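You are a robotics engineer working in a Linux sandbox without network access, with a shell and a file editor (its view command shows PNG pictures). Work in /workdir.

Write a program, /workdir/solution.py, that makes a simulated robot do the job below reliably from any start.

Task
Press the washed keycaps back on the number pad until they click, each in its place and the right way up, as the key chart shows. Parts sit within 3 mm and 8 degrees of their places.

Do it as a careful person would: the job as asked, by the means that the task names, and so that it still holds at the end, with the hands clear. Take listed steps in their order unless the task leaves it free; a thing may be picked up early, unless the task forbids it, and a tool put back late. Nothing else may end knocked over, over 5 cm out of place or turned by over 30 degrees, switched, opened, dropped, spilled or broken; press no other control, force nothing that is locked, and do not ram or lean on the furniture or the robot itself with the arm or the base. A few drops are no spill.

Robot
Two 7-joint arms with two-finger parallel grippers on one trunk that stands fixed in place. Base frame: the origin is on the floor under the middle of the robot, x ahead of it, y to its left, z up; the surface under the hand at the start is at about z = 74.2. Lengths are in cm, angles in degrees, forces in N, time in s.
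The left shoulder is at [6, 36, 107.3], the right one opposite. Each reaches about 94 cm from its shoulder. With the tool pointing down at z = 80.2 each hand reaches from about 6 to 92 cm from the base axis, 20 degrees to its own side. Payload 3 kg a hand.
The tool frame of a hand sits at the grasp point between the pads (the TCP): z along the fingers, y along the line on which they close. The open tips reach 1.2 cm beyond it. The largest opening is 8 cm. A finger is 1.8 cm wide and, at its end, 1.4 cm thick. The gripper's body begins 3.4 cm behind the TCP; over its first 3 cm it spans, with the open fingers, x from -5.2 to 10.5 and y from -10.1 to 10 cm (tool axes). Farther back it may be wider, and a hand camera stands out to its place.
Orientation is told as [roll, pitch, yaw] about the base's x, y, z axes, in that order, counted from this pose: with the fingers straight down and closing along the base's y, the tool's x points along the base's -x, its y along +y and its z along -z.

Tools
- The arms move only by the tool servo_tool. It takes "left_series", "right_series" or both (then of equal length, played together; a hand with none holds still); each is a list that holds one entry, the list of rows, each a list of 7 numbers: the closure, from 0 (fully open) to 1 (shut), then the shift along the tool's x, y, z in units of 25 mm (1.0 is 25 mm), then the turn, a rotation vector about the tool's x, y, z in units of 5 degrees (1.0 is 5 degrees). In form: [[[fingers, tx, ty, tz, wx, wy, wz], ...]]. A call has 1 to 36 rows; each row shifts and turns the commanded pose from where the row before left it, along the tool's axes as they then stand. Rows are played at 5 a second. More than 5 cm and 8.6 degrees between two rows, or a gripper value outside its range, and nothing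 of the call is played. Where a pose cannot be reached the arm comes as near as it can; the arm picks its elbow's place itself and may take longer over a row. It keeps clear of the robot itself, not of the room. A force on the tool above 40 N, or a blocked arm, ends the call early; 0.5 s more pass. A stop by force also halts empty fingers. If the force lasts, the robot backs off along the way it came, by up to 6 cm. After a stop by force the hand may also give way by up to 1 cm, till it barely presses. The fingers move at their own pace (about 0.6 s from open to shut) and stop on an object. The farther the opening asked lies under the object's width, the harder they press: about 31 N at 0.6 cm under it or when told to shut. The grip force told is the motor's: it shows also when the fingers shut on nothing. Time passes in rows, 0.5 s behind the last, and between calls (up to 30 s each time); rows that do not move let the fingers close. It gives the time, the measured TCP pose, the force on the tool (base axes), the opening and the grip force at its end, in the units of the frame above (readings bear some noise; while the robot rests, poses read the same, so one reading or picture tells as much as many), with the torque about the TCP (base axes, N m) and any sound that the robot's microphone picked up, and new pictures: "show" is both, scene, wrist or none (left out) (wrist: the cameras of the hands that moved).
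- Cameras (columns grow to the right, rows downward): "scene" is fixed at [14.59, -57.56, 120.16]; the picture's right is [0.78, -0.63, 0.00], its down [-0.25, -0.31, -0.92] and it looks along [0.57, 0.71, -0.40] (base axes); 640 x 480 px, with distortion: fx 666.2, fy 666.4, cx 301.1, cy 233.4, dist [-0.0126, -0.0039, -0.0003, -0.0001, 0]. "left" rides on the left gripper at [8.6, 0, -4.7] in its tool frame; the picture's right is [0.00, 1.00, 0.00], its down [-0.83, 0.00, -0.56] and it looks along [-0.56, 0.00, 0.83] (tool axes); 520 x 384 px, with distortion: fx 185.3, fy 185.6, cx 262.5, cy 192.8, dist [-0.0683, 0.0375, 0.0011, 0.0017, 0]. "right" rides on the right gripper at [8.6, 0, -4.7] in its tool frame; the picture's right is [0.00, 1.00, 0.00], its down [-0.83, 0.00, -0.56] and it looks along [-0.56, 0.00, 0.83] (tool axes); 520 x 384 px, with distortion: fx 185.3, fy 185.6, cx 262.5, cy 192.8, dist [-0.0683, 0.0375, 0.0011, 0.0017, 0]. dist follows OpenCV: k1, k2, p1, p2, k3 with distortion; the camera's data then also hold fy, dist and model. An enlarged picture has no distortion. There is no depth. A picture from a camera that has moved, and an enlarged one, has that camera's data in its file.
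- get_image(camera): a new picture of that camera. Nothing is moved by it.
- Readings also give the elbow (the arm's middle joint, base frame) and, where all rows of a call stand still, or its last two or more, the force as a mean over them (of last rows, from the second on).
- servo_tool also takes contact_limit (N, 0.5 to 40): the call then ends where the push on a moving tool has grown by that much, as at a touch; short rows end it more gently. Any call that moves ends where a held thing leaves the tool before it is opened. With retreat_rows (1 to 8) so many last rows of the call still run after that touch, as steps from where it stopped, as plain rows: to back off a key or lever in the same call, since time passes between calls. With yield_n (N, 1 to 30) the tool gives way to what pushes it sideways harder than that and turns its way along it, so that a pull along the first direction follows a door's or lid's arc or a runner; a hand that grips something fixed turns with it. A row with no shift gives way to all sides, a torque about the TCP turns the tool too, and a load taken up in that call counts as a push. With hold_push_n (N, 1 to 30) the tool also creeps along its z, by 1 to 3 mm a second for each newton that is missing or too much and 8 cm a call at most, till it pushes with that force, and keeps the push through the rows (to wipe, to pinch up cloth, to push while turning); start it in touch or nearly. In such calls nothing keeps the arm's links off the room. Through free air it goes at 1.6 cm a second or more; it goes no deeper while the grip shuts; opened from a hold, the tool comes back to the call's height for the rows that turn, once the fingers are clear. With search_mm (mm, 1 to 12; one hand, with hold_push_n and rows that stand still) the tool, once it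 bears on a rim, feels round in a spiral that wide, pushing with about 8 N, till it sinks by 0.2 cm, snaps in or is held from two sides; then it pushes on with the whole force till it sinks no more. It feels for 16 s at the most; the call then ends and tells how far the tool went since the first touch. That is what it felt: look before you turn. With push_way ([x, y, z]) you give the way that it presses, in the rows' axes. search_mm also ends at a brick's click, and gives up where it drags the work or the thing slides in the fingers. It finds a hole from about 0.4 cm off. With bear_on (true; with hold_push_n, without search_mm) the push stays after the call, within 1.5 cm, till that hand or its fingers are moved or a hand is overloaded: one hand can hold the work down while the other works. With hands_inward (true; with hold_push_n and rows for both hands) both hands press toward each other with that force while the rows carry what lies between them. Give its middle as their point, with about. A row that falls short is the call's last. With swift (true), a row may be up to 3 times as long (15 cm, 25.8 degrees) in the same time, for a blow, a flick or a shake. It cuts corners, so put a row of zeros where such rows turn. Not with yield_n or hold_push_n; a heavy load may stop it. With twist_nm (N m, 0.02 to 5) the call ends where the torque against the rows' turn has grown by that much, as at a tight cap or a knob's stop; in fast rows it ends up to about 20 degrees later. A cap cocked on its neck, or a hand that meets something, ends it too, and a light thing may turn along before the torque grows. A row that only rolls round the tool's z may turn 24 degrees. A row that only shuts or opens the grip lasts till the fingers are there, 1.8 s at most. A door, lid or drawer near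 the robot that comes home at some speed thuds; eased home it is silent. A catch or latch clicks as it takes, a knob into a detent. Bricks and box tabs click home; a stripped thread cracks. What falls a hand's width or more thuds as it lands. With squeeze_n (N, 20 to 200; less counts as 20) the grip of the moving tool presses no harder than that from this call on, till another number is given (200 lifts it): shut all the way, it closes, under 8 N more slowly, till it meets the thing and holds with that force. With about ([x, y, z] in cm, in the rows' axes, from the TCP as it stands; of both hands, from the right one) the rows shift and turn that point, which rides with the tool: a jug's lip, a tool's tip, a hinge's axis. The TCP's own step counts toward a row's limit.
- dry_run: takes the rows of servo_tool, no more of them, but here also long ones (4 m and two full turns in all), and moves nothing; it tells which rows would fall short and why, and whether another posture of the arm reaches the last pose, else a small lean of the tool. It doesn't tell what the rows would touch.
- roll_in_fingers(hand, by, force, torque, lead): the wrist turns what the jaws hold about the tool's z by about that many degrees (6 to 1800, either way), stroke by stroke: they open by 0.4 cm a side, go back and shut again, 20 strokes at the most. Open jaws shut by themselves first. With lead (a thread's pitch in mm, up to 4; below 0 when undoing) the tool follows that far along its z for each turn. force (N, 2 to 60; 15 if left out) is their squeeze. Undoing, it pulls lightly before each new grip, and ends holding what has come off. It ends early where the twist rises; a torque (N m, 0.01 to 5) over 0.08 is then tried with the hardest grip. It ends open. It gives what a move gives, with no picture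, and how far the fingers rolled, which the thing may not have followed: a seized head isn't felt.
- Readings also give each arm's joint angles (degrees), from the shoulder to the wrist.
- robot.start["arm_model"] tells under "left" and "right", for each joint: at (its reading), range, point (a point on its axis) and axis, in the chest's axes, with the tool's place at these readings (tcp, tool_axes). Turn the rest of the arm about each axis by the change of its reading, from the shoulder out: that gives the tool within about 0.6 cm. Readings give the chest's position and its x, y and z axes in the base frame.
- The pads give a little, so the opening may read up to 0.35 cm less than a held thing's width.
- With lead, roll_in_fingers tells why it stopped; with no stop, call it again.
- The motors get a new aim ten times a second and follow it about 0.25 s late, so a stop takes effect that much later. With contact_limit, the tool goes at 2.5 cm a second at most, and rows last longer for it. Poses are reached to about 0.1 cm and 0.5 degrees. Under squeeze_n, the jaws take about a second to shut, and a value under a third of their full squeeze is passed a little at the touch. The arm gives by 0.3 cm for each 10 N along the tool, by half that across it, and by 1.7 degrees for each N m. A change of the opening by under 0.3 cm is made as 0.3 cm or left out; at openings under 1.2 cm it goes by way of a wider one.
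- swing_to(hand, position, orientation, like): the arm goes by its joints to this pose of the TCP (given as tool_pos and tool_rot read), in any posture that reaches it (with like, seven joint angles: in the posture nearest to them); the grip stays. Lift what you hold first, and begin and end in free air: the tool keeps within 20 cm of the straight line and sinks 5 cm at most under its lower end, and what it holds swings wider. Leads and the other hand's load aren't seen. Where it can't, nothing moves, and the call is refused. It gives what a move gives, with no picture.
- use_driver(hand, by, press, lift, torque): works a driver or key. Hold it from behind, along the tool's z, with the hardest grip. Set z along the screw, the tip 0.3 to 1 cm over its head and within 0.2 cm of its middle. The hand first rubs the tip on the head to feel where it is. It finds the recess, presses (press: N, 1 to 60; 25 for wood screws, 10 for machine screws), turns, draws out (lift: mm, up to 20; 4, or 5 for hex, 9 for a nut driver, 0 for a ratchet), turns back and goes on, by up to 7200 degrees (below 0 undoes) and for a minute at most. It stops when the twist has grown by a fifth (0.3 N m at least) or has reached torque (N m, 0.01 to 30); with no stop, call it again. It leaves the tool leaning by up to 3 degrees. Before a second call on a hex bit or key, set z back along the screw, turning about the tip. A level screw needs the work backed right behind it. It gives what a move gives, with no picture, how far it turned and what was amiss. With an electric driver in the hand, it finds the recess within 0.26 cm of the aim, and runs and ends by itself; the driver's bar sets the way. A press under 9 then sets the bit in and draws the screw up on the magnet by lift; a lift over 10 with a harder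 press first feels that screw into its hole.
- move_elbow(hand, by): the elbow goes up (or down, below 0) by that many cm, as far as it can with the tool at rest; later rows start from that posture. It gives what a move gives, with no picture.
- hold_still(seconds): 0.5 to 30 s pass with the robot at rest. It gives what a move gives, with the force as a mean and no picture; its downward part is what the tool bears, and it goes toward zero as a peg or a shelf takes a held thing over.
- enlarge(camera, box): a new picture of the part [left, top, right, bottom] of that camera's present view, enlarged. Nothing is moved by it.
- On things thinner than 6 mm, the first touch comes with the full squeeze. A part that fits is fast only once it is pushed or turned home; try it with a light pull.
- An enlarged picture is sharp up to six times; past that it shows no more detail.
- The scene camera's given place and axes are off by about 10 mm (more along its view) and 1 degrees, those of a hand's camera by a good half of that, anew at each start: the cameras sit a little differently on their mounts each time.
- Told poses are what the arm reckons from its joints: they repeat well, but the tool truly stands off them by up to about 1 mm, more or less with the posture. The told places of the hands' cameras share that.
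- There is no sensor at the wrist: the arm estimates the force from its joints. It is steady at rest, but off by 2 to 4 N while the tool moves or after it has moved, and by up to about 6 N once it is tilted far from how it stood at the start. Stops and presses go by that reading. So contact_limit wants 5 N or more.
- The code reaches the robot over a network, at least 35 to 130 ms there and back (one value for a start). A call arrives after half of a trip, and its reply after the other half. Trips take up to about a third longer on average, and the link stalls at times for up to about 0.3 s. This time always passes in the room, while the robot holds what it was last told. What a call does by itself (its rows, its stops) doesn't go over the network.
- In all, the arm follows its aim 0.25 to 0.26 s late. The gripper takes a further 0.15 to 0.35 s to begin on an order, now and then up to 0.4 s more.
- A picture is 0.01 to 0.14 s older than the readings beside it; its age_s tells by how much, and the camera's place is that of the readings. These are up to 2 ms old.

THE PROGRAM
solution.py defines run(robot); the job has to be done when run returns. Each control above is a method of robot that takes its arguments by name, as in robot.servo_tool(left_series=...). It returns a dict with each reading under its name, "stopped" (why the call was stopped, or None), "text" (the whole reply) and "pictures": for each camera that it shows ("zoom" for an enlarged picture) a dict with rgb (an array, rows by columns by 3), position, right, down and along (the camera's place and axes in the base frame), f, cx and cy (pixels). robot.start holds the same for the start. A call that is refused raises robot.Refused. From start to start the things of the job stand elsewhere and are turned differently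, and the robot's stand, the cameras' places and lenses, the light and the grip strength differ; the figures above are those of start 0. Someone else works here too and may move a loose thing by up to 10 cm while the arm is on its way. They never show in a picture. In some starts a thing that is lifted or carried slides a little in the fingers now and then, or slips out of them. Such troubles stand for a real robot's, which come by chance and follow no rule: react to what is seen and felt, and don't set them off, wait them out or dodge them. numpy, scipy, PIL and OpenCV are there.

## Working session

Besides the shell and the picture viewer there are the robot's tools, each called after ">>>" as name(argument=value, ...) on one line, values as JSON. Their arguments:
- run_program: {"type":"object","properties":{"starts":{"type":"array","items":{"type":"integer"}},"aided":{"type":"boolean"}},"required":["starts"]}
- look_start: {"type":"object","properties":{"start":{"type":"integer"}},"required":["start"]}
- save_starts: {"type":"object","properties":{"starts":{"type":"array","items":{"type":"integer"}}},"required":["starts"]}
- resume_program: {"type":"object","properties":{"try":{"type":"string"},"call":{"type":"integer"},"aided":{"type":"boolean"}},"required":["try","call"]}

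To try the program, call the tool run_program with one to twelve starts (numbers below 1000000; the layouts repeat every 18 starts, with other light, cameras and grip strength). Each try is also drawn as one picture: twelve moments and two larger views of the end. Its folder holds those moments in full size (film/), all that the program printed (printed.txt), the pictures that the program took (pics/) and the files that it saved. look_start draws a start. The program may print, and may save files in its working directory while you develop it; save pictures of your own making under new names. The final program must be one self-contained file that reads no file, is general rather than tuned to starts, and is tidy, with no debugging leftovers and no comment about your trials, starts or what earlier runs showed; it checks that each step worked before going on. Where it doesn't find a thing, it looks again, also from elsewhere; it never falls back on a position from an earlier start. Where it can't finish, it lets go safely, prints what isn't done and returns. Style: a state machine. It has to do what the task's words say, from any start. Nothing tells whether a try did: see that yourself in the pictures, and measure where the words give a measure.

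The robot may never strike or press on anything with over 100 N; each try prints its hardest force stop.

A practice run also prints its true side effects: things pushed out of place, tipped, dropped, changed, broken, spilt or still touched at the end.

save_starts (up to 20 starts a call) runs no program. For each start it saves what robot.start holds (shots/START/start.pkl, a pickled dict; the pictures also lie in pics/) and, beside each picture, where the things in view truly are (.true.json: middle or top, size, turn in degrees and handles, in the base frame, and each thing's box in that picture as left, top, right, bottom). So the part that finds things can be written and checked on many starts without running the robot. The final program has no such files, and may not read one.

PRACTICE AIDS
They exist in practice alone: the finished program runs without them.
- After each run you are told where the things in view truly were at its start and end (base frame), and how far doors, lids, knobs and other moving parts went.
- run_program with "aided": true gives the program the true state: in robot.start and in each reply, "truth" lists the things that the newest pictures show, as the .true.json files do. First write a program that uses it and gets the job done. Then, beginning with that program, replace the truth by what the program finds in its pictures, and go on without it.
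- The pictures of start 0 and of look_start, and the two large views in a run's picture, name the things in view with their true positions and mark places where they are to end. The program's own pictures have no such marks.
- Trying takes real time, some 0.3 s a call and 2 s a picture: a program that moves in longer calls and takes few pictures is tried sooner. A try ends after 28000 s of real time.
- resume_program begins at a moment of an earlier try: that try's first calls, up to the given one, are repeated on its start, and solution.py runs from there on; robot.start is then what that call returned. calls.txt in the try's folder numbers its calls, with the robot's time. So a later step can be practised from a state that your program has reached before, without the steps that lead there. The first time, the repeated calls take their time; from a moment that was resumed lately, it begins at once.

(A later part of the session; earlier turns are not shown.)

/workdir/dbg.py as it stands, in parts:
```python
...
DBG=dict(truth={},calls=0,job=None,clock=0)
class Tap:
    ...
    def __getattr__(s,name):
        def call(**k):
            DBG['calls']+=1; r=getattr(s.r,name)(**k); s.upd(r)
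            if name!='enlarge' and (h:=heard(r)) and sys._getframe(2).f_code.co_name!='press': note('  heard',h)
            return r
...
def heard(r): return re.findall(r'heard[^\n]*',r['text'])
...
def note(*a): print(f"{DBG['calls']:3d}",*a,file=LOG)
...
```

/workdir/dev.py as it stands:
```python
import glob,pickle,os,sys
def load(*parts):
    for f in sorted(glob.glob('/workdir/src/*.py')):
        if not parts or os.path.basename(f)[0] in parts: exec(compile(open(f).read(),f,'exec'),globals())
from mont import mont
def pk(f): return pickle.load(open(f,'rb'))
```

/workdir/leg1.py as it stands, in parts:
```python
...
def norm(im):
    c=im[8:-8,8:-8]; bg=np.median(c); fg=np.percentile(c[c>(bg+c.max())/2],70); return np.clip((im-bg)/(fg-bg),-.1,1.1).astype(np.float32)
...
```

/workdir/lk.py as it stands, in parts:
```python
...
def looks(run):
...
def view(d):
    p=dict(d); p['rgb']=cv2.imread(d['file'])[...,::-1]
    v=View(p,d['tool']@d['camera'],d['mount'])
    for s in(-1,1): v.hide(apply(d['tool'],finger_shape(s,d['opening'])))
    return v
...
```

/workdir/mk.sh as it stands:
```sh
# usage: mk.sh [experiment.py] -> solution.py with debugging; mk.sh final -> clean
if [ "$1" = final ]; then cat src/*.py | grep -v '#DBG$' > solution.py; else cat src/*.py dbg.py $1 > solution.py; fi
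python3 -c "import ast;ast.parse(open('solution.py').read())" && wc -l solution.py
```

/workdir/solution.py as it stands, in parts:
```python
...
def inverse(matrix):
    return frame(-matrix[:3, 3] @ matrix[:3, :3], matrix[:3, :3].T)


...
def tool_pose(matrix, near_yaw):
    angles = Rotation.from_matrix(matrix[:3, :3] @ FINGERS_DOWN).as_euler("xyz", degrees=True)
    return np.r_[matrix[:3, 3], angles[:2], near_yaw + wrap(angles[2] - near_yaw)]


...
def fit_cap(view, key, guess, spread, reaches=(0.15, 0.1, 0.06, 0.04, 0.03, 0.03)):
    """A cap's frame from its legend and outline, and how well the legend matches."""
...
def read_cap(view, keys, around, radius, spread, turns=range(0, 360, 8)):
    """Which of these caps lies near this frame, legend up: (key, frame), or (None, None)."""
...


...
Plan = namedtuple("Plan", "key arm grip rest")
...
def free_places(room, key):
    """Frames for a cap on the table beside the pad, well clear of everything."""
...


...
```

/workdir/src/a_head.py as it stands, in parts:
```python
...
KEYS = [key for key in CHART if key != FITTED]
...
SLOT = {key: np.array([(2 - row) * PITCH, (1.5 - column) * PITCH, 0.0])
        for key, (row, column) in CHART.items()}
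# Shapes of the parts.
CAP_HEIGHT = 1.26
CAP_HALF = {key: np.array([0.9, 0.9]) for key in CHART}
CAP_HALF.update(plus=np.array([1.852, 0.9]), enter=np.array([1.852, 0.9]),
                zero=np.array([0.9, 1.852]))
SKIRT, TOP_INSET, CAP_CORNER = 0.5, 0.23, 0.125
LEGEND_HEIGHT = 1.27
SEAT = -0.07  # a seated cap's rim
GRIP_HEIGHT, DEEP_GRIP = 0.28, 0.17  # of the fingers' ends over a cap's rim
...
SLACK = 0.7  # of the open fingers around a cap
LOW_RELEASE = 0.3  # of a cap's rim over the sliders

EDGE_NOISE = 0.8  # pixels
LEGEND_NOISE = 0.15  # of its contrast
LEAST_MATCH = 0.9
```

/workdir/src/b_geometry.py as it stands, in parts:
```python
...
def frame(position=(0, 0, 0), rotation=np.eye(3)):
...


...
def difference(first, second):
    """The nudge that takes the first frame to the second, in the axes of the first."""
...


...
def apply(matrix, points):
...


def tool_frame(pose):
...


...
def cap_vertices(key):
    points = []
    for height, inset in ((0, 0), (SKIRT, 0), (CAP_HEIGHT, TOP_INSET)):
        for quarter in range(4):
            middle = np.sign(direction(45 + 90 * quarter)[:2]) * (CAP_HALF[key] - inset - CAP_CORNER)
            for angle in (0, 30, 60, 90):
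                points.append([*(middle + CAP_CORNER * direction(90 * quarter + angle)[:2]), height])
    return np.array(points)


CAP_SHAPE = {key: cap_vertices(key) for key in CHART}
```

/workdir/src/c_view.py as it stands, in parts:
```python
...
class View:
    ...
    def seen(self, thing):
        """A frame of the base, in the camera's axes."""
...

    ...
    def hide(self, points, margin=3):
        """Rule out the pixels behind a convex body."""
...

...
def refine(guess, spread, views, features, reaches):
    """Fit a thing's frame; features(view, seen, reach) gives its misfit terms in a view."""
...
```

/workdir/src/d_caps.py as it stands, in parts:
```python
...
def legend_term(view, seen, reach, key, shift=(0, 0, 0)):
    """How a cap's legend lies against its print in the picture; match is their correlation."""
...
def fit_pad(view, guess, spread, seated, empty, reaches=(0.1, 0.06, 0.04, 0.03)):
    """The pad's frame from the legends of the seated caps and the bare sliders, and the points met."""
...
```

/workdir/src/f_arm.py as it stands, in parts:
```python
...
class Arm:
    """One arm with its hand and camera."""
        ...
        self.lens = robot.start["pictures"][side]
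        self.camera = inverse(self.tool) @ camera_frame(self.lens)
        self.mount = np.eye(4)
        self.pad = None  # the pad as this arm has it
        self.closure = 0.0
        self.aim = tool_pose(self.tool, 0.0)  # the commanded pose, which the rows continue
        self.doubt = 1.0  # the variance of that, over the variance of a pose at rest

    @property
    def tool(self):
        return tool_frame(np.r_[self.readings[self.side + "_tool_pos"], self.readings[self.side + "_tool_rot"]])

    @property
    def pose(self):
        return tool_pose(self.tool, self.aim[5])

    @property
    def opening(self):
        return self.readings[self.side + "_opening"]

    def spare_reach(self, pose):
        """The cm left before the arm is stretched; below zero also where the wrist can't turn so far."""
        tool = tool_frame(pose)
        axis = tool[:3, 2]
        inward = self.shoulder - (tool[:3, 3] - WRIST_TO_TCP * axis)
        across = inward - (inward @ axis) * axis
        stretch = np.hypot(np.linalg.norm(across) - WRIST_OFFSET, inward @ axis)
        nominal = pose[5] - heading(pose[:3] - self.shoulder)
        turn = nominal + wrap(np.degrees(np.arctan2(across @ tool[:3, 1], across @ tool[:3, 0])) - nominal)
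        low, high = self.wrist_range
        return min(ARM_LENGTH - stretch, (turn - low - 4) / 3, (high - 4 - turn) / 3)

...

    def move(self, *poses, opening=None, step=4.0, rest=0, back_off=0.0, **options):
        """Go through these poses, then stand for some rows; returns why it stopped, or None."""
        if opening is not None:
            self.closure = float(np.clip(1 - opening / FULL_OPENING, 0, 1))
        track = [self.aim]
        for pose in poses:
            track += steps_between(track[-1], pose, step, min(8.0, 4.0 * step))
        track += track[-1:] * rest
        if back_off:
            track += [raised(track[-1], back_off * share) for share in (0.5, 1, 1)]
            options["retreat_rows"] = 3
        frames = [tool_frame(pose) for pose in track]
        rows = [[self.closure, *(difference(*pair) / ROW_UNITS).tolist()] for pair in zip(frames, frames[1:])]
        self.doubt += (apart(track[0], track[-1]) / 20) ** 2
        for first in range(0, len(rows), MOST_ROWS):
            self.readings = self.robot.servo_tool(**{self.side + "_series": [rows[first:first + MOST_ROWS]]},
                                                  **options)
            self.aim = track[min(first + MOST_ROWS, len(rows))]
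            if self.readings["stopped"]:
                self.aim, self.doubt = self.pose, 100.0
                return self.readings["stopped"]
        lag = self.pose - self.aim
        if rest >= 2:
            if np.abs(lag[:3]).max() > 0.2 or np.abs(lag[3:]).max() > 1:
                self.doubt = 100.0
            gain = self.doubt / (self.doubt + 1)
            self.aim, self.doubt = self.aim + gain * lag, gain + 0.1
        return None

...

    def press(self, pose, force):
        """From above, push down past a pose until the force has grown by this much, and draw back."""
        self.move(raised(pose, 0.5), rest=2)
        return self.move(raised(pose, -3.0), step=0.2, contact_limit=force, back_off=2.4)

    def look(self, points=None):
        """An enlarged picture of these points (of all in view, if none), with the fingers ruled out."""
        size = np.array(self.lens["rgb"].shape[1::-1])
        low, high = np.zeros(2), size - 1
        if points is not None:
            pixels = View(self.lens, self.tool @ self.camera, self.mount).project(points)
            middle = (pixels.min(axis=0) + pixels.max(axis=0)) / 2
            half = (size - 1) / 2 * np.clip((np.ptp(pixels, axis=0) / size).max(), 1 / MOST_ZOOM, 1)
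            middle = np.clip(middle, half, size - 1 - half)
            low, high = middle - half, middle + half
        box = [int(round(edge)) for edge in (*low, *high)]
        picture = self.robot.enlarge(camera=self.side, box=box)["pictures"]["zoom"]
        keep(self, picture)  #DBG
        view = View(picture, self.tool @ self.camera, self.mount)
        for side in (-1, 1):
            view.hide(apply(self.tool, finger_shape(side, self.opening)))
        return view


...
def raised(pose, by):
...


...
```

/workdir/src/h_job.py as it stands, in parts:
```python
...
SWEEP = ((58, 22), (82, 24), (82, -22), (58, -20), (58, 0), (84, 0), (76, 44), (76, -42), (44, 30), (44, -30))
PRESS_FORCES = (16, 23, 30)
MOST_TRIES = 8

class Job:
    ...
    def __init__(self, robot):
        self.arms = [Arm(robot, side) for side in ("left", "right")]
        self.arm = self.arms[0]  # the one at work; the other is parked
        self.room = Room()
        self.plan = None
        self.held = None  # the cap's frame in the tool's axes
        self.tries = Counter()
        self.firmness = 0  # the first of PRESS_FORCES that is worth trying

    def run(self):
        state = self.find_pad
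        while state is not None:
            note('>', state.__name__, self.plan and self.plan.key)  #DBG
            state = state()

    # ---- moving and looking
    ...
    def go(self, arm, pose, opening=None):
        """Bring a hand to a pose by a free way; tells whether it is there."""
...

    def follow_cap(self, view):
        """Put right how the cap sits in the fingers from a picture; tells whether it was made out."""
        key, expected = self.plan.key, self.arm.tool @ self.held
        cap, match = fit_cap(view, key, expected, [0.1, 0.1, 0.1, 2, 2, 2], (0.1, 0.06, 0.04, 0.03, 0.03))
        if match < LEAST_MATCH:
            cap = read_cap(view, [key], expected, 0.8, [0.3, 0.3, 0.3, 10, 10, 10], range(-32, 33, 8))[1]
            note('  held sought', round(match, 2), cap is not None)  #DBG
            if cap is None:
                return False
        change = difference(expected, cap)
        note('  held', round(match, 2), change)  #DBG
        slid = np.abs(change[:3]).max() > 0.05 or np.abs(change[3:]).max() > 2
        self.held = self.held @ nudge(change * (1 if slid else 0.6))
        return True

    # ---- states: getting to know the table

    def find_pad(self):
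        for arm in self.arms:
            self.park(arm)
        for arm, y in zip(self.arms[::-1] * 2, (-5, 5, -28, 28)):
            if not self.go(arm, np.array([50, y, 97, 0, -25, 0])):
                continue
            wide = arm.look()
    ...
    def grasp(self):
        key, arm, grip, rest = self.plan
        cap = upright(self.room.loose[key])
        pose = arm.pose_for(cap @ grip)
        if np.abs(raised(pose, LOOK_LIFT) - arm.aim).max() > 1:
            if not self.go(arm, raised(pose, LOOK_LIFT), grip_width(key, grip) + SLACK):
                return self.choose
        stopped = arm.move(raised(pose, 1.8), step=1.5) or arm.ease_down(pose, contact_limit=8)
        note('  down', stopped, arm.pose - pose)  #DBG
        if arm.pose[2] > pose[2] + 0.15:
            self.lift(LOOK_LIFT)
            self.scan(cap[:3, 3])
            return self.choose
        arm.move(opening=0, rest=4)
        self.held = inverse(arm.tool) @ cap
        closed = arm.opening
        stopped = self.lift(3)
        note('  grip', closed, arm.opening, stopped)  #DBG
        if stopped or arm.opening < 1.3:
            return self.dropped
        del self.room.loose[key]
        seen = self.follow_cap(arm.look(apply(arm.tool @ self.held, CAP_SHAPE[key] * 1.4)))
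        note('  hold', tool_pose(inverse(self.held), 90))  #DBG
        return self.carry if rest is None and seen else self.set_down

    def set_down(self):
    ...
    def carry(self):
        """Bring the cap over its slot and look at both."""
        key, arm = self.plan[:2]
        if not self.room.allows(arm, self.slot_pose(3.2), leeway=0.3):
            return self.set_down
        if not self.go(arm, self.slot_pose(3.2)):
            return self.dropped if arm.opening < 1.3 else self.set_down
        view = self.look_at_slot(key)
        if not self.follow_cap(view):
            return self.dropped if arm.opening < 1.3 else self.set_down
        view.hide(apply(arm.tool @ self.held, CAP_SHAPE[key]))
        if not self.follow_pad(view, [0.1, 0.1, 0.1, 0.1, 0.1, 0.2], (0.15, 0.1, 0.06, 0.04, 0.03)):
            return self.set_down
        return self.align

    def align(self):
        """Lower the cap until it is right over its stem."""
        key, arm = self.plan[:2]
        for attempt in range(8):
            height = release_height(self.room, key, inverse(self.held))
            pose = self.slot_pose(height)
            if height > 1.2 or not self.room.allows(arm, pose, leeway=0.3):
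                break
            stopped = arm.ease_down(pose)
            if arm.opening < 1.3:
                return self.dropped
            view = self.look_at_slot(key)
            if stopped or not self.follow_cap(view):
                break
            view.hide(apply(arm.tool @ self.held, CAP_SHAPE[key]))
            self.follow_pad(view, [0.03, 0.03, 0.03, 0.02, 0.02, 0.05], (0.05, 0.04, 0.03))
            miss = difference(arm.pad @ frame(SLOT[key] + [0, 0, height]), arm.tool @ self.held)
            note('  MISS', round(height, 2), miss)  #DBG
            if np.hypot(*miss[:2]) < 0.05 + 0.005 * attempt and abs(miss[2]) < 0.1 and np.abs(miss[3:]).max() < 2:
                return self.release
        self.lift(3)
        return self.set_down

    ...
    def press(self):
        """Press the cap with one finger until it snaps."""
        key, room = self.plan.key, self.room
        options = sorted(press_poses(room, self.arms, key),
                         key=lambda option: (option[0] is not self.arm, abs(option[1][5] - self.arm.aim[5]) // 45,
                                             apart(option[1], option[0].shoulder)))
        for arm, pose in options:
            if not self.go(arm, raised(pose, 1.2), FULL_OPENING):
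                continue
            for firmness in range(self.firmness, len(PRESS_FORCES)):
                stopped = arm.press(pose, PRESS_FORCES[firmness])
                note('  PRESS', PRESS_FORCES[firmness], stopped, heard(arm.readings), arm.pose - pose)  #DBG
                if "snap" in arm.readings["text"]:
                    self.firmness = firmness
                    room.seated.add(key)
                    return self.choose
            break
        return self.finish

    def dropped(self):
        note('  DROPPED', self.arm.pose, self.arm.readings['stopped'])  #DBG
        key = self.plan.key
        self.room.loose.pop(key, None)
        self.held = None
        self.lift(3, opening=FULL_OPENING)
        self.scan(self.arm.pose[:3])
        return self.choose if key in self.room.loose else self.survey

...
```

```bash
cd /workdir && python3 - <<'EOF'
s=open('src/a_head.py').read()
s=s.replace("CAP_HEIGHT = 1.26\n","CAP_HEIGHT, TOP_INSET, CAP_CORNER = 1.25, 0.23, 0.125\n").replace("SKIRT, TOP_INSET, CAP_CORNER = 0.5, 0.23, 0.125\n","CAP_PROFILE = ((0, 0), (0.5, 0), (1.19, 0.18), (CAP_HEIGHT, TOP_INSET))  # height and inset\n")
open('src/a_head.py','w').write(s)
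s=open('src/b_geometry.py').read()
s=s.replace("in ((0, 0), (SKIRT, 0), (CAP_HEIGHT, TOP_INSET)):","in CAP_PROFILE:")
open('src/b_geometry.py','w').write(s)
EOF
cat > e4.py <<'EOF'
def run(robot):
    r=robot.start; side='right'
    def rows(d,n=1,rest=2,**k):
        T=tool_frame(np.r_[r[side+'_tool_pos'],r[side+'_tool_rot']]); d=T[:3,:3].T@np.asarray(d,float)/2.5/n
        return robot.servo_tool(right_series=[[[0,*d.tolist(),0,0,0]]*n+[[0]*7]*rest],**k)
    def show(t,q): print(t,q[side+'_tool_pos'],q[side+'_tool_rot'],'F',q[side+'_ft_force'],'M',q[side+'_ft_torque'],q[side+'_opening'],heard(q),q['stopped'],[(x['centre'],x['tilt'],x['yaw']) for x in q.get('truth') or [] if 'minus' in x['name']])
    show('start',r)
    z=0
    for i in range(18):
        q=rows([0,0,-.25],1,3,show='wrist'); show(i,q)
        if 'snap' in q['text'] or q['stopped']: break
    print(q['text'][:1500])
    show('up',rows([0,0,5],4))
EOF
sh mk.sh e4.py; sed -n 311,316p runs/013_start12/calls.txt
```

```text
1376 solution.py
311 462.7 s servo_tool
312 462.8 s enlarge
313 464.4 s servo_tool
314 465.6 s servo_tool
315 470.0 s servo_tool
316 471.6 s servo_tool
```

>>> resume_program(try="013_start12", call=313, aided=true)

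```text
start 12: the program ran to its end; ended at 484 s after 14 calls; force stops 0; side effects: none; picture: runs/014_start12/film.png
truly, at the start (base frame, cm): slash keycap middle [66.6, 16.8, 74.8], turned 138.0 degrees; star keycap middle [63.2, 12.2, 74.8], turned 98.0 degrees; minus keycap middle [50.4, 7.2, 74.6], turned -114.0 degrees; seven keycap middle [56.7, -0.6, 74.8], turned 129.0 degrees; eight keycap middle [64.9, 23.2, 74.8], turned -78.0 degrees; nine keycap middle [58.9, -26.6, 74.8], turned 82.0 degrees; plus keycap middle [54.2, 17.9, 74.8], turned 93.0 degrees; four keycap middle [62.9, 37.4, 74.8], turned 117.0 degrees; five keycap middle [47.7, 24.5, 74.6], turned -145.0 degrees; six keycap middle [70.5, -27.6, 74.8], turned 102.0 degrees; one keycap middle [74.1, -8.8, 74.8], turned 72.0 degrees; two keycap middle [59.4, 23.2, 74.8], turned -113.0 degrees; three keycap middle [48.9, -11.8, 74.6], turned 79.0 degrees; enter keycap middle [72.6, -18.6, 74.8], turned -158.0 degrees; zero keycap middle [62.9, -17.0, 74.8], turned 141.0 degrees; point keycap middle [60.2, -8.9, 74.8], turned 172.0 degrees
truly, at the end (base frame, cm): slash keycap middle [66.6, 16.8, 74.8], turned 138.0 degrees; star keycap middle [71.7, 2.1, 76.8], turned 89.0 degrees; minus keycap middle [71.7, 0.2, 76.8], turned 89.0 degrees; seven keycap middle [56.7, -0.6, 74.8], turned 129.0 degrees; eight keycap middle [64.9, 23.2, 74.8], turned -78.0 degrees; nine keycap middle [58.9, -26.6, 74.8], turned 82.0 degrees; plus keycap middle [54.2, 17.9, 74.8], turned 93.0 degrees; four keycap middle [67.9, 5.9, 76.8], turned 86.0 degrees; five keycap middle [47.7, 24.5, 74.6], turned -145.0 degrees; six keycap middle [67.9, 2.1, 76.8], turned 91.0 degrees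; one keycap middle [74.1, -8.8, 74.8], turned 72.0 degrees; two keycap middle [59.4, 23.2, 74.8], turned -113.0 degrees; three keycap middle [66.0, 2.1, 76.8], turned 92.0 degrees; enter keycap middle [67.9, -7.0, 74.8], turned 90.0 degrees; zero keycap middle [64.1, 4.9, 76.8], turned 90.0 degrees; point keycap middle [64.1, 2.1, 76.8], turned 90.0 degrees
0] F [0.6, -1.7, -0.9] M [0.35, 0.13, 0.14] 7.99 [] None [([71.7, 0.2, 76.9], 0, 90.0)]
2 [67.03, 0.16, 79.01] [0.1, 0.2, 90.0] F [-0.1, -1.7, -1.3] M [0.3, 0.14, 0.04] 7.99 [] None [([71.7, 0.2, 76.9], 0, 90.0)]
3 [67.0, 0.19, 78.79] [0.1, 0.2, 90.0] F [0.6, -2.8, -1.9] M [0.4, 0.19, 0.01] 7.99 [] None [([71.7, 0.2, 76.9], 0, 89.0)]
4 [67.02, 0.18, 78.58] [0.0, 0.2, 90.0] F [-0.2, -3.2, -1.7] M [0.5, 0.12, 0.0] 7.99 [] None [([71.7, 0.2, 76.7], 0, 89.0)]
5 [67.03, 0.19, 78.42] [-0.1, 0.2, 90.0] F [-0.5, -4.1, 0.5] M [0.5, -0.02, -0.07] 7.99 ['heard: click'] None [([71.7, 0.2, 76.6], 0, 89.0)]
6 [67.05, 0.21, 78.39] [-0.4, 0.2, 89.9] F [-2.4, -4.9, 3.8] M [0.47, -0.13, -0.11] 7.96 [] None [([71.7, 0.2, 76.6], 0, 89.0)]
7 [67.06, 0.24, 78.35] [-0.7, 0.1, 89.9] F [-4.2, -5.0, 7.2] M [0.46, -0.29, -0.13] 7.92 [] None [([71.7, 0.2, 76.6], 0, 89.0)]
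8 [67.08, 0.25, 78.31] [-1.1, 0.1, 89.8] F [-6.6, -6.5, 12.2] M [0.44, -0.45, -0.19] 7.88 [] None [([71.7, 0.2, 76.5], 0, 89.0)]
9 [67.07, 0.27, 78.27] [-1.4, 0.1, 89.7] F [-8.4, -7.6, 16.0] M [0.43, -0.6, -0.24] 7.85 [] None [([71.7, 0.2, 76.5], 1, 89.0)]
10 [67.07, 0.3, 78.23] [-1.7, 0.2, 89.5] F [-9.3, -9.8, 19.0] M [0.34, -0.72, -0.32] 7.85 [] None [([71.7, 0.2, 76.5], 1, 89.0)]
11 [67.09, 0.28, 78.23] [-2.0, 0.2, 89.5] F [-13.3, -10.5, 23.1] M [0.26, -0.89, -0.38] 7.78 [] None [([71.7, 0.2, 76.5], 1, 89.0)]
12 [67.08, 0.28, 78.13] [-2.2, 0.1, 89.4] F [-13.1, -11.0, 24.0] M [0.25, -0.99, -0.32] 7.78 ['heard: snap'] None [([71.7, 0.2, 76.4], 1, 89.0)]
clock: 482.4
left_tool_pos: [56.4, 48.82, 99.18]
left_tool_rot: [-2.2, -0.3, -0.8]
left_ft_force: [-0.3, -0.7, 0.9]
left_mean force: [-0.31, -0.7, 0.9]
left_ft_torque: [0.09, -0.09, 0.1]
left_opening: 7.99
left_gripper_force: 0.1
left_joint angles: [40.3, 2.3, -55.3, 129.5, 5.3, 49.8, -19.2]
left_elbow: [14.89, 37.29, 138.69]
right_tool_pos: [67.08, 0.28, 78.13]
right_tool_rot: [-2.2, 0.1, 89.4]
right_ft_force: [-13.1, -11.0, 24.0]
right_mean force: [-13.22, -11.01, 23.93]
right_ft_torque: [0.25, -0.99, -0.32]
right_opening: 7.78
right_gripper_force: 0.1
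right_joint angles: [30.8, 50.3, 0.1, 87.0, -2.0, 40.9, -57.1]
right_elbow: [31.39, -20.79, 121.1]
right joints allow a turn about the tool's z of: [200.0, -170.0]
chest position: [-0.09, -0.02, 107.3]
chest axes: [[1.0, 0.0, 0.0009], [0.0, 1.0, 0.0002], [-0.0009, -0.0002, 1.0]]
heard: snap
up [66.98, 0.22, 81.58] [0.1, 0.2, 90.0] F [-0.1, -1.7, -2.7] M [0.27, 0.06, 0.02] 7.99 [] None [([71.7, 0.2, 76.8], 0, 89.0)]
```

```bash
cd /workdir && cat > t3.py <<'EOF'
from lk import *
L=looks(sys.argv[1]); out={}
for n,d in L.items():
    if len(d['names'])<2 or d['names'][-2] not in('inspect','carry'): continue
    v=view(d); key=d['key']
    if d['held'] is not None: v.hide(apply(d['tool']@d['held'],CAP_SHAPE[key]))
    empty=[k for k in KEYS if k not in d['seated'] and k!=key]
    pad,met=fit_pad(v,d['pad'],[.1,.1,.1,.1,.1,.2],[],empty,(.1,.06,.04,.03))
    if met<80: continue
    for k in d['seated']:
        E=pad@frame(SLOT[k]+[0,0,SEAT])
        c=refine(E,[.0,.0,.1,0,0,3],[v],lambda v,s,r:[legend_term(v,s,r,k)],(.1,.05,.03,.03))
        c2=refine(c,[.1,.1,.1,0,0,3],[v],lambda v,s,r:[legend_term(v,s,r,k)],(.05,.03,.03))
        m=legend_term(v,v.seen(c2),.03,k).match
        if m>.95: out.setdefault(k,[]).append((n,met,difference(E,c)[[2,5]],difference(E,c2)[:3]))
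for k,o in out.items():
    print(k); [print('   ',*x) for x in o]
EOF
python3 t3.py 013
```

```text
zero
    108 201 [ 0.    0.25] [-0.01 -0.03  0.03]
    141 100 [-0.01  0.58] [ 0.01 -0.01 -0.01]
    148 179 [-0.01  0.49] [ 0.02 -0.   -0.03]
    162 155 [ 0.   0.4] [ 0.01 -0.01  0.01]
    177 180 [-0.    0.56] [ 0.01 -0.01 -0.01]
    191 123 [ 0.    0.41] [ 0.01 -0.   -0.01]
    198 161 [ 0.    0.33] [ 0.  0. -0.]
numlock
    123 142 [-0.01  0.08] [ 0.02  0.01 -0.03]
    128 170 [-0.01  0.12] [ 0.01  0.01 -0.03]
    177 180 [-0.01  0.37] [ 0.04  0.   -0.03]
    198 161 [ 0.   -0.03] [ 0.03  0.   -0.02]
point
    141 100 [ 0.    0.59] [-0.01 -0.    0.02]
    148 179 [ 0.    0.25] [-0.01 -0.    0.02]
    162 155 [ 0.02  0.48] [-0.02 -0.    0.05]
    177 180 [ 0.02  0.29] [-0.01 -0.    0.03]
    191 123 [ 0.01 -0.69] [-0.01  0.01  0.03]
    198 161 [ 0.   -0.31] [-0.01  0.02  0.04]
three
    162 155 [ 0.01  2.02] [-0.03 -0.01  0.04]
    177 180 [ 0.01  2.06] [-0.02 -0.01  0.04]
    191 123 [ 0.    1.88] [-0.02  0.01  0.03]
    198 161 [ 0.01  1.9 ] [-0.03  0.02  0.05]
star
    177 180 [ 0.   -1.41] [-0.03  0.    0.03]
    198 161 [ 0.01 -1.94] [-0.03  0.02  0.03]
    312 100 [ 0.02 -1.24] [ 0.01 -0.05  0.05]
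six
    191 123 [ 0.   0.7] [-0.02  0.01  0.02]
    198 161 [ 0.01  0.72] [-0.03  0.01  0.04]
    312 100 [ 0.01  0.79] [ 0.02 -0.03  0.04]
```

```bash
cd /workdir && python3 - <<'EOF'
import re
s=open('src/f_arm.py').read()
a=s.index("    def press(self"); b=s.index("    def look(self")
s=s[:a]+'''    def press(self, pose):
        """From just above, push down past a pose step by step until something snaps; tells whether it did.

        The arm gives sideways under the load; each step makes up for that, so that the push is straight.
        """
        self.move(raised(pose, 0.3), step=0.5, rest=3)
        at_rest, aside, snapped = self.force, np.zeros(6), False
        for depth in np.arange(0.7, 3.1, 0.35):
            stopped = self.move(raised(pose, -depth) + aside, step=0.4, rest=2, loaded=True)
            force = self.force - at_rest
            snapped = "snap" in self.readings["text"]
            note('    push', round(depth, 2), force, aside[:2], self.pose - pose, heard(self.readings), stopped)  #DBG
            if snapped or stopped or force[2] > MOST_PRESS:
                break
            aside[:2] += SIDE_GIVE * force[:2]
        self.move(raised(pose, 0.3), raised(pose, 2), step=1, rest=2)
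        return snapped

'''+s[b:]
s=s.replace("rest=0, back_off=0.0, **options)","rest=0, loaded=False, **options)")
a=s.index("        if back_off:"); b=s.index("        frames = [tool_frame")
s=s[:a]+s[b:]
s=s.replace("        if rest >= 2:","        if rest >= 2 and not loaded:")
s=s.replace('''    def spare_reach(self''','''    @property
    def force(self):
        return np.array(self.readings[self.side + "_ft_force"])

    def spare_reach(self''')
open('src/f_arm.py','w').write(s)

s=open('src/a_head.py').read()
s=s.replace("SEAT = -0.07 ","SEAT = -0.065 ").replace("LOW_RELEASE = 0.3  # of a cap's rim over the sliders\n","LOW_RELEASE = 0.3  # of a cap's rim over the sliders\nMOST_PRESS = 30.0  # N\nSIDE_GIVE = 0.04  # cm for each N\n")
open('src/a_head.py','w').write(s)

s=open('src/h_job.py').read()
s=s.replace("PRESS_FORCES = (16, 23, 30)\n","").replace("        self.firmness = 0  # the first of PRESS_FORCES that is worth trying\n","")
s=s.replace('''        state = self.find_pad
        while state is not None:
            note('>', state.__name__, self.plan and self.plan.key)  #DBG
''','''        state = self.find_pad
        state = getattr(self, DBG.get('first', 'find_pad'))  #DBG
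        while state is not None:
            snapshot(self, state)  #DBG
''')
a=s.index("    def follow_cap"); b=s.index("    # ---- states: getting")
s=s[:a]+'''    def measure_hold(self):
        """Find how the cap sits in the fingers, with the table behind it; tells whether it was made out."""
        key, expected = self.plan.key, self.arm.tool @ self.held
        view = self.arm.look(apply(expected, CAP_SHAPE[key] * 1.6))
        cap, match = fit_cap(view, key, expected, [0.1, 0.1, 0.1, 1.5, 1.5, 2])
        if match < LEAST_MATCH:
            cap = read_cap(view, [key], expected, 0.8, [0.3, 0.3, 0.3, 10, 10, 10], range(-32, 33, 8))[1]
        note('  hold', round(match, 2), cap is not None and (difference(expected, cap), tool_pose(inverse(cap) @ self.arm.tool, 90)))  #DBG
        if cap is not None:
            self.held = inverse(self.arm.tool) @ cap
        return cap is not None

    def hold_kept(self, view):
        """Whether a picture shows the cap's legend where it was in the fingers; the cap is then ruled out of it."""
        key, expected = self.plan.key, self.arm.tool @ self.held
        cap = refine(expected, [0.03, 0.03, 0.03, 0.5, 0.5, 0.5], [view],
                     lambda view, seen, reach: [legend_term(view, seen, reach, key)], (0.1, 0.05, 0.03))
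        match = legend_term(view, view.seen(cap), 0.03, key).match
        view.hide(apply(expected, CAP_SHAPE[key]))
        shift = np.linalg.norm(np.subtract(*(apply(each, [0, 0, LEGEND_HEIGHT]) for each in (cap, expected))))
        note('  kept', round(match, 2), round(shift, 3))  #DBG
        return match > LEAST_MATCH and shift < 0.05

'''+s[b:]
s=s.replace('''        seen = self.follow_cap(arm.look(apply(arm.tool @ self.held, CAP_SHAPE[key] * 1.4)))
        note('  hold', tool_pose(inverse(self.held), 90))  #DBG
        return self.carry if rest is None and seen else self.set_down
''','''        return self.carry if self.measure_hold() and rest is None else self.set_down

    def regard(self):
        """The cap has slid in the fingers: take it off the pad and see how it sits now."""
        key, arm = self.plan[:2]
        self.tries[key] += 0.5
        if arm.opening > 1.3:
            for place in free_places(self.room, key):
                if self.go(arm, np.r_[place[:2, 3], self.room.table + 4.5, arm.aim[3:]]) or arm.opening < 1.3:
                    break
        if arm.opening < 1.3:
            return self.dropped
        return self.carry if self.measure_hold() and self.tries[key] < MOST_TRIES else self.set_down
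''')
s=s.replace('''        if not self.follow_cap(view):
            return self.dropped if arm.opening < 1.3 else self.set_down
        view.hide(apply(arm.tool @ self.held, CAP_SHAPE[key]))
''','''        if not self.hold_kept(view):
            return self.regard
''')
s=s.replace('''            if stopped or not self.follow_cap(view):
                break
            view.hide(apply(arm.tool @ self.held, CAP_SHAPE[key]))
''','''            if stopped or not self.hold_kept(view):
                return self.regard
''')
a=s.index("            for firmness in"); b=s.index("    def dropped")
s=s[:a]+'''            if arm.press(pose):
                room.seated.add(key)
                return self.choose
            break
        return self.finish

'''+s[b:]
open('src/h_job.py','w').write(s)
s=open('dbg.py').read()
s=s.replace("sys._getframe(2).f_code.co_name!='press'","sys._getframe(2).f_code.co_name!='press'")
s+='''def snapshot(job,state):
    note('>',state.__name__,job.plan and job.plan.key,f"t={DBG['clock']:.0f}")
    arms=[{k:v for k,v in a.__dict__.items() if k not in('robot','readings','lens')} for a in job.arms]
    for a,b in zip(arms,job.arms): a['lens']={k:v for k,v in b.lens.items() if k!='rgb'}
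    d={k:v for k,v in job.__dict__.items() if k not in('arms','arm','room','plan')}
    plan=job.plan and tuple(job.arms.index(x) if isinstance(x,Arm) else x for x in job.plan)
    with open('states.pkl','ab') as o: pickle.dump((DBG['calls'],state.__name__,pickle.dumps((d,arms,job.arms.index(job.arm),job.room.__dict__,plan,DBG['truth']))),o)
def restore(robot,blob,calls,first,cls=None):
    d,arms,i,room,plan,truth=pickle.loads(base64.b64decode(blob)); DBG.update(truth=truth,calls=calls,first=first); robot=Tap(robot)
    A=[]
    for a in arms:
        b=Arm.__new__(Arm); b.__dict__.update(a,robot=robot,readings=robot.start); b.lens['rgb']=np.zeros((384,520,3),np.uint8); A.append(b)
    if 'left_tool_pos' not in robot.start:
        r=robot.hold_still(seconds=.5)
        for b in A: b.readings=r
    real=globals()['Arm']; globals()['Arm']=lambda r,side: A[side=='right']
    job=(cls or Job)(robot); globals()['Arm']=real
    job.__dict__.update(d); job.arm=A[i]; job.room.__dict__.update(room)
    if plan: job.plan=Plan(plan[0],A[plan[1]],*plan[2:])
    return job
'''
open('dbg.py','w').write(s)
EOF
cat > res.py <<'EOF'
# usage: res.py RUN CALL [state] [experiment.py] -> solution.py that resumes there
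import sys,glob,pickle,base64,os
run=glob.glob(f'runs/{sys.argv[1]}*')[0]; call=int(sys.argv[2]); want=sys.argv[3] if len(sys.argv)>3 else '-'; S=[]
with open(run+'/states.pkl','rb') as f:
    while True:
        try: S.append(pickle.load(f))
        except EOFError: break
S=[s for s in S if s[0]==call]; n,name,blob=next((s for s in S if s[1]==want),S[0]); name=name if want=='-' else want
extra=open(sys.argv[4]).read() if len(sys.argv)>4 else ''
open('/tmp/res_tail.py','w').write(extra+f"\ndef run(robot):\n    restore(robot,{base64.b64encode(blob)!r},{n},{name!r},globals().get('Exp')).run()\n")
os.system('sh mk.sh /tmp/res_tail.py'); print(run,n,name)
EOF
sh mk.sh
```

```text
1410 solution.py
```

>>> run_program(starts=[12], aided=true)

```text
start 12: the program ran to its end; ended at 616 s after 412 calls; force stops 0; side effects: none; picture: runs/015_start12/film.png
truly, at the start (base frame, cm): slash keycap middle [66.6, 16.8, 74.8], turned 138.0 degrees; star keycap middle [63.2, 12.2, 74.8], turned 98.0 degrees; minus keycap middle [50.4, 7.2, 74.6], turned -114.0 degrees; seven keycap middle [56.7, -0.6, 74.8], turned 129.0 degrees; eight keycap middle [64.9, 23.2, 74.8], turned -78.0 degrees; nine keycap middle [58.9, -26.6, 74.8], turned 82.0 degrees; plus keycap middle [54.2, 17.9, 74.8], turned 93.0 degrees; four keycap middle [62.9, 37.4, 74.8], turned 117.0 degrees; five keycap middle [47.7, 24.5, 74.6], turned -145.0 degrees; six keycap middle [70.5, -27.6, 74.8], turned 102.0 degrees; one keycap middle [74.1, -8.8, 74.8], turned 72.0 degrees; two keycap middle [59.4, 23.2, 74.8], turned -113.0 degrees; three keycap middle [48.9, -11.8, 74.6], turned 79.0 degrees; enter keycap middle [72.6, -18.6, 74.8], turned -158.0 degrees; zero keycap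 middle [62.9, -17.0, 74.8], turned 141.0 degrees; point keycap middle [60.2, -8.9, 74.8], turned 172.0 degrees
truly, at the end (base frame, cm): slash keycap middle [71.7, 4.0, 76.8], turned 90.0 degrees; star keycap middle [71.7, 2.1, 76.8], turned 90.0 degrees; minus keycap middle [71.7, 0.2, 76.8], turned 89.0 degrees; seven keycap middle [69.8, 5.9, 76.8], turned 90.0 degrees; eight keycap middle [69.8, 4.0, 76.9], turned 90.0 degrees; nine keycap middle [69.8, 2.1, 76.8], turned 90.0 degrees; plus keycap middle [68.9, 0.2, 76.8], turned 90.0 degrees; four keycap middle [67.9, 5.9, 76.8], turned 86.0 degrees; five keycap middle [67.9, 4.0, 76.8], turned 88.0 degrees; six keycap middle [67.9, 2.1, 76.8], turned 92.0 degrees; one keycap middle [66.0, 5.9, 76.8], turned 90.0 degrees; two keycap middle [66.0, 4.0, 76.8], turned 89.0 degrees; three keycap middle [66.0, 2.1, 76.8], turned 89.0 degrees; enter keycap middle [65.1, 0.2, 76.8], turned 90.0 degrees; zero keycap middle [64.1, 4.9, 76.8], turned 90.0 degrees; point keycap middle [64.1, 2.1, 76.8], turned 87.0 degrees
Not pressed on: eight
```

```bash
cd /workdir && grep -E "==|MISS|LIE|push|heard|go |no way|DROP|regard|set_down|hold " runs/015_start12/log.txt | cut -c1-170
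```

```text
 72 == zero right [ 0.    0.    1.48  0.    0.    0.  ] False
 79   hold 0.99 (array([-0.04,  0.1 ,  0.05,  0.03, -0.03,  0.01]), array([ 0.07, -0.02,  1.47, -0.03,  0.03,  0.02]))
 83   MISS 0.3 [ 0.07 -0.07  0.03  0.08  0.    0.14]
 85   MISS 0.3 [ 0.01 -0.02  0.07  0.09  0.01 -0.31]
 88   LIE [ 0.03  0.01  0.05 -0.    0.06 -0.17]
 91     push 0.7 [-3.2 -1.4  8.4] [ 0.  0.] [-0.02  0.08 -0.31  0.37 -0.12  0.25] ['heard: click'] None
 92     push 1.05 [-2.2  0.9 10.5] [-0.13 -0.06] [-0.03  0.05 -0.36  0.77 -0.32  0.05] [] None
 93     push 1.4 [-3.2 -1.6 15.2] [-0.22 -0.02] [-0.05  0.03 -0.48  1.17 -0.42  0.05] ['heard: snap'] None
 94 == point right [  0.     0.     1.48   0.     0.    90.  ] False
101   hold 0.99 (array([-0.02, -0.01,  0.04,  0.35, -0.79,  0.  ]), array([ 0.04, -0.01,  1.42,  0.79,  0.25, 89.92]))
105   MISS 0.3 [ 0.    0.07 -0.   -0.08 -0.23 -0.2 ]
107   MISS 0.3 [ 0.03 -0.01  0.01 -0.08  0.34 -0.17]
110   LIE [-0.   -0.01  0.09  1.16  0.38 -2.47]
113     push 0.7 [-2.7 -1.1  7.8] [ 0.  0.] [ 0.03  0.05 -0.33 -0.72  0.03  0.17] ['heard: click'] None
114     push 1.05 [-2.7 -1.5 12.6] [-0.11 -0.04] [ 0.01  0.04 -0.38 -1.12 -0.37  0.17] [] None
115     push 1.4 [-1.4 -1.6 16.3] [-0.22 -0.1 ] [-0.03  0.05 -0.44 -1.62 -0.47 -0.03] [] None
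116     push 1.75 [-2.  -1.4 21.6] [-0.27 -0.17] [-0.05  0.02 -0.56 -2.02 -0.57 -0.03] ['heard: snap'] None
117 == star left [ 0.    0.    1.48  0.    0.    0.  ] False
125   hold 0.99 (array([-0.03, -0.02,  0.05,  1.45, -0.38, -0.76]), array([ 0.12,  0.02,  1.44, -1.65,  0.18,  0.44]))
129   MISS 0.3 [-0.01 -0.01 -0.06  0.16 -0.07  0.23]
132   LIE [-0.06 -0.02  0.12  0.03 -0.15 -0.15]
135     push 0.7 [-4.   2.9  8.2] [ 0.  0.] [ 0.08 -0.   -0.27 -0.46  0.07 -0.27] ['heard: click'] None
136     push 1.05 [-2.5  1.5 12.9] [-0.16  0.12] [ 0.05  0.04 -0.34 -1.06 -0.13 -0.17] [] None
137     push 1.4 [-1.7  1.8 16.2] [-0.26  0.18] [ 0.03  0.04 -0.45 -1.26 -0.33 -0.07] ['heard: snap'] None
138 == three left [ 0.    0.    1.48  0.    0.    0.  ] False
145   hold 0.97 (array([-0.01, -0.02,  0.04,  1.4 , -0.41, -0.3 ]), array([ 0.03,  0.02,  1.45, -1.3 ,  0.3 ,  0.06]))
149   MISS 0.3 [ 0.01 -0.02 -0.07 -0.22 -0.02 -0.04]
152   LIE [-0.02 -0.    0.1   0.42 -0.14 -0.97]
155     push 0.7 [-1.7  0.   7.9] [ 0.  0.] [ 0.06 -0.03 -0.28 -0.76 -0.08 -0.04] ['heard: click'] None
156     push 1.05 [-3.6  0.8 13.3] [-0.07  0.  ] [ 0.07 -0.03 -0.33 -1.16 -0.08 -0.24] [] None
157     push 1.4 [-2.8  1.6 17.1] [-0.21  0.03] [ 0.05 -0.06 -0.45 -1.46 -0.28 -0.14] ['heard: snap'] None
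158 == six right [ 0.    0.    1.48  0.    0.    0.  ] False
166   hold 0.6 (array([-0.07,  0.04,  0.12, -1.34,  0.34,  0.1 ]), array([ 0.08, -0.06,  1.38,  1.54, -0.14,  0.02]))
170   MISS 0.35 [-0.01 -0.02 -0.    0.02 -0.12 -0.16]
173   LIE [ 0.03  0.01  0.06  0.25 -0.38  1.75]
176     push 0.7 [-2.8 -1.9  8.3] [ 0.  0.] [ 0.03  0.03 -0.29  0.57 -0.24  0.2 ] ['heard: click'] None
177     push 1.05 [-3.3 -1.3 12.5] [-0.11 -0.08] [ 0.03  0.02 -0.33  1.07 -0.34  0.2 ] [] None
178     push 1.4 [-3.3 -2.  17.5] [-0.24 -0.13] [ 0.04 -0.01 -0.38  1.47 -0.44  0.3 ] [] None
179     push 1.75 [-1.7 -2.  20.4] [-0.38 -0.21] [ 0.02  0.   -0.5   1.77 -0.64  0.2 ] ['heard: snap'] None
180 == four left [ 0.    0.    1.48  0.    0.    0.  ] False
188   hold 0.99 (array([-0.05,  0.07,  0.07, -1.44,  0.76, -0.65]), array([-0.01, -0.03,  1.4 ,  1.54, -0.67,  0.56]))
192   MISS 0.33 [ 0.06 -0.01  0.02 -0.12  0.12  0.14]
194   MISS 0.33 [ 0.06  0.01 -0.   -0.11  0.11  0.15]
196   MISS 0.33 [ 0.05 -0.   -0.01 -0.1   0.11  0.15]
199   LIE [-0.02 -0.    0.09  0.1  -0.13 -3.87]
202     push 0.7 [-2.7  1.4  8. ] [ 0.  0.] [ 0.06  0.   -0.3  -0.56 -0.1  -0.5 ] ['heard: click'] None
203     push 1.05 [-1.4  0.8 10.6] [-0.11  0.06] [ 0.05  0.04 -0.45 -0.86 -0.3  -0.3 ] ['heard: snap'] None
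204 == enter right [  0.     0.     1.48   0.     0.    90.  ] False
212   hold 0.98 (array([-0.13, -0.01,  0.03,  0.15,  0.02, -0.06]), array([ 0.02, -0.01,  1.42, -0.02,  0.05, 90.12]))
216   MISS 0.3 [-0.   -0.07  0.04  0.1   0.1  -0.12]
218   MISS 0.3 [-0.01 -0.02  0.01  0.09  0.03 -0.02]
221   LIE [-0.01 -0.08  0.14  0.52 -0.27 -0.12]
224     push 0.7 [-1.4 -1.9  7.7] [ 0.  0.] [ 0.06  0.04 -0.26 -0.51  0.01 -0.04] ['heard: click'] None
225     push 1.05 [-2.4 -1.7 12.4] [-0.06 -0.08] [ 0.04  0.03 -0.31 -1.01 -0.09 -0.04] [] None
226     push 1.4 [-0.6 -1.4 15.3] [-0.15 -0.14] [-0.01  0.   -0.47 -1.41 -0.19 -0.04] ['heard: snap'] None
227 == minus right [  0.     0.     1.48   0.     0.    90.  ] False
234   hold 0.99 (array([-0.02, -0.05,  0.08, -0.43,  0.62,  0.31]), array([ 0.01,  0.1 ,  1.42, -0.72, -0.23, 89.91]))
238   MISS 1.07 [ 0.01  0.06  0.02 -0.16  0.13  0.18]
240   MISS 1.07 [ 0.02 -0.01  0.02  0.04 -0.18 -0.21]
243   LIE [-0.01 -0.05  0.12  0.01 -0.07 -0.85]
246     push 0.7 [-2.4 -1.6  7.3] [ 0.  0.] [ 0.04  0.07 -0.33 -0.67 -0.02 -0.14] ['heard: click'] None
247     push 1.05 [-2.6 -1.3 11.3] [-0.1  -0.06] [ 0.02  0.06 -0.38 -1.07 -0.12 -0.14] [] None
248     push 1.4 [-2.6 -1.5 16. ] [-0.2  -0.12] [ 0.03  0.06 -0.44 -1.67 -0.22 -0.24] [] None
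249     push 1.75 [-2.2 -1.4 18.6] [-0.3  -0.18] [-0.04  0.05 -0.56 -1.97 -0.32 -0.24] ['heard: snap'] None
250 == slash left [ -0.    -0.     1.48   0.     0.   -90.  ] False
258   hold 0.98 (array([ 0.05,  0.03,  0.07,  0.17,  1.58, -0.33]), array([ -0.04,   0.01,   1.43,   1.88,  -0.18, -89.57]))
262   MISS 0.31 [-0.    0.01 -0.01 -0.21  0.06 -0.3 ]
265   LIE [ 0.    0.01  0.09 -1.23  0.19 -0.21]
268     push 0.7 [-4.8  1.9  7.7] [ 0.  0.] [-0.   -0.03 -0.29  0.45  0.21 -0.02] ['heard: click'] None
269     push 1.05 [-1.4  0.7 10. ] [-0.19  0.08] [-0.04 -0.01 -0.42  0.85  0.11 -0.02] ['heard: snap'] None
270 == one right [ 0.    0.    1.48  0.    0.    0.  ] False
278   hold 0.99 (array([ 0.03,  0.01,  0.07, -1.23,  0.16, -0.41]), array([-0.01, -0.05,  1.43,  1.23, -0.26,  0.09]))
282   MISS 0.3 [-0.01 -0.01 -0.01 -0.04 -0.16  0.5 ]
285   LIE [-0.01 -0.    0.07 -0.08 -0.4  -0.42]
288     push 0.7 [-3.6 -0.4  5.7] [ 0.  0.] [ 0.04  0.04 -0.27  0.46  0.05  0.12] ['heard: click'] None
289     push 1.05 [-2.6 -0.4 10. ] [-0.14 -0.02] [ 0.03  0.   -0.34  0.86 -0.15  0.02] [] None
290     push 1.4 [-4.2 -0.5 13.9] [-0.25 -0.03] [ 0.04  0.   -0.44  1.16 -0.15  0.22] ['heard: snap'] None
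291 == five right [  0.     0.     1.48   0.     0.    90.  ] False
298   hold 0.97 (array([-0.05, -0.08,  0.07, -0.47, -0.57,  0.16]), array([ 0.04,  0.05,  1.39,  0.67, -0.67, 89.91]))
302   MISS 1.1 [ 0.01 -0.04  0.04  0.01 -0.03 -0.29]
305   LIE [-0.01  0.02  0.07  0.91  0.35 -1.16]
308     push 0.7 [-1.3 -1.9  8. ] [ 0.  0.] [ 0.05  0.06 -0.29 -0.58  0.3  -0.29] ['heard: click'] None
309     push 1.05 [-3.1 -2.5 12.5] [-0.05 -0.08] [ 0.07  0.06 -0.33 -0.88  0.2  -0.29] [] None
310     push 1.4 [-0.9 -0.9 16.4] [-0.18 -0.18] [-0.01  0.04 -0.38 -1.48 -0.   -0.19] [] None
311     push 1.75 [-1.3 -1.2 20.2] [-0.21 -0.21] [-0.03  0.01 -0.5  -1.88 -0.   -0.19] ['heard: snap'] None
312 == nine right [ 0.    0.    1.48  0.    0.    0.  ] False
319   hold 0.98 (array([-0.06,  0.02,  0.09,  0.99,  0.06, -0.45]), array([ 0.07, -0.01,  1.35, -1.09, -0.16,  0.18]))
323   MISS 1.18 [ 0.01 -0.04  0.04 -0.13  0.22  0.12]
326   LIE [-0.05 -0.01  0.11  0.01 -0.18 -2.  ]
329     push 0.7 [-1.4 -0.4  4.7] [ 0.  0.] [ 0.1   0.07 -0.29  0.41 -0.06  0.11] ['heard: click'] None
330     push 1.05 [-0.4 -0.6  8.4] [-0.06 -0.02] [ 0.08  0.06 -0.33  0.81 -0.16  0.01] [] None
331     push 1.4 [-4.4 -1.7 12.7] [-0.07 -0.04] [ 0.09  0.05 -0.45  1.11 -0.16  0.31] ['heard: snap'] None
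332 == seven left [ 0.    0.    1.48  0.    0.    0.  ] False
340   hold 0.99 (array([-0.04, -0.01,  0.11,  1.44, -0.17, -0.43]), array([ 0.07,  0.02,  1.37, -1.63, -0.02,  0.42]))
344   MISS 1.14 [-0.02 -0.01 -0.01 -0.03  0.23  0.22]
347   LIE [-0.02  0.01  0.07 -0.21 -0.33 -0.03]
350     push 0.7 [-4.3  2.3  9.3] [ 0.  0.] [ 0.03 -0.05 -0.27 -0.55 -0.03 -0.42] ['heard: click'] None
351     push 1.05 [-2.3  0.4 12.8] [-0.17  0.09] [ 0.01 -0.01 -0.31 -0.95 -0.33 -0.22] [] None
352     push 1.4 [-1.   2.5 17.8] [-0.26  0.11] [-0.03  0.02 -0.44 -1.35 -0.43 -0.12] ['heard: snap'] None
353 == plus left [ 0.    0.    1.48  0.    0.    0.  ] False
360   hold 0.99 (array([-0.03, -0.  ,  0.  , -0.16, -0.09,  0.08]), array([ 0.02, -0.01,  1.49,  0.06,  0.19,  0.25]))
364   MISS 1.0 [ 0.05  0.02  0.02  0.27 -0.    0.02]
366   MISS 1.0 [ 0.01  0.01  0.04  0.27 -0.04  0.02]
369   LIE [-0.05  0.    0.12  0.14 -0.13 -0.03]
372     push 0.7 [-3.6  1.6  7.5] [ 0.  0.] [ 0.02 -0.06 -0.31 -0.67 -0.14 -0.18] ['heard: click'] None
373     push 1.05 [-1.3  0.1 10.5] [-0.14  0.06] [-0.01 -0.02 -0.36 -1.07 -0.44  0.02] [] None
374     push 1.4 [-1.5  1.7 14.2] [-0.2   0.07] [-0.03  0.01 -0.48 -1.37 -0.44  0.02] ['heard: snap'] None
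375 == two left [ 0.    0.    1.48  0.    0.    0.  ] False
382   hold 0.97 (array([-0.01,  0.  ,  0.04,  0.48, -0.33,  0.05]), array([-0.  , -0.  ,  1.46, -0.48,  0.54,  0.03]))
386   MISS 1.06 [-0.02 -0.01  0.03 -0.11 -0.    0.09]
389   LIE [-0.05 -0.01  0.13  0.15 -0.4  -0.14]
392     push 0.7 [-0.1  1.   7.9] [ 0.  0.] [ 0.05 -0.02 -0.27 -0.44 -0.15 -0.09] ['heard: click'] None
393     push 1.05 [-3.2  2.  13.5] [-0.    0.04] [ 0.07 -0.02 -0.32 -0.94 -0.15 -0.29] [] None
394     push 1.4 [-1.9  0.8 19. ] [-0.13  0.12] [ 0.05  0.02 -0.39 -1.54 -0.35 -0.29] [] None
395     push 1.75 [-2.9  1.9 23.6] [-0.21  0.15] [ 0.03  0.04 -0.51 -1.84 -0.35 -0.39] ['heard: snap'] None
396 == eight left [ 0.    0.    1.48  0.    0.    0.  ] False
403   hold 0.99 (array([-0.04,  0.02,  0.05, -0.92,  0.35, -0.29]), array([ 0.07, -0.03,  1.49,  0.82, -0.25,  0.24]))
407   MISS 1.03 [ 0.01 -0.02  0.   -0.   -0.04  0.26]
410   LIE [-0.24  0.    0.32 -0.32  1.06  0.2 ]
```

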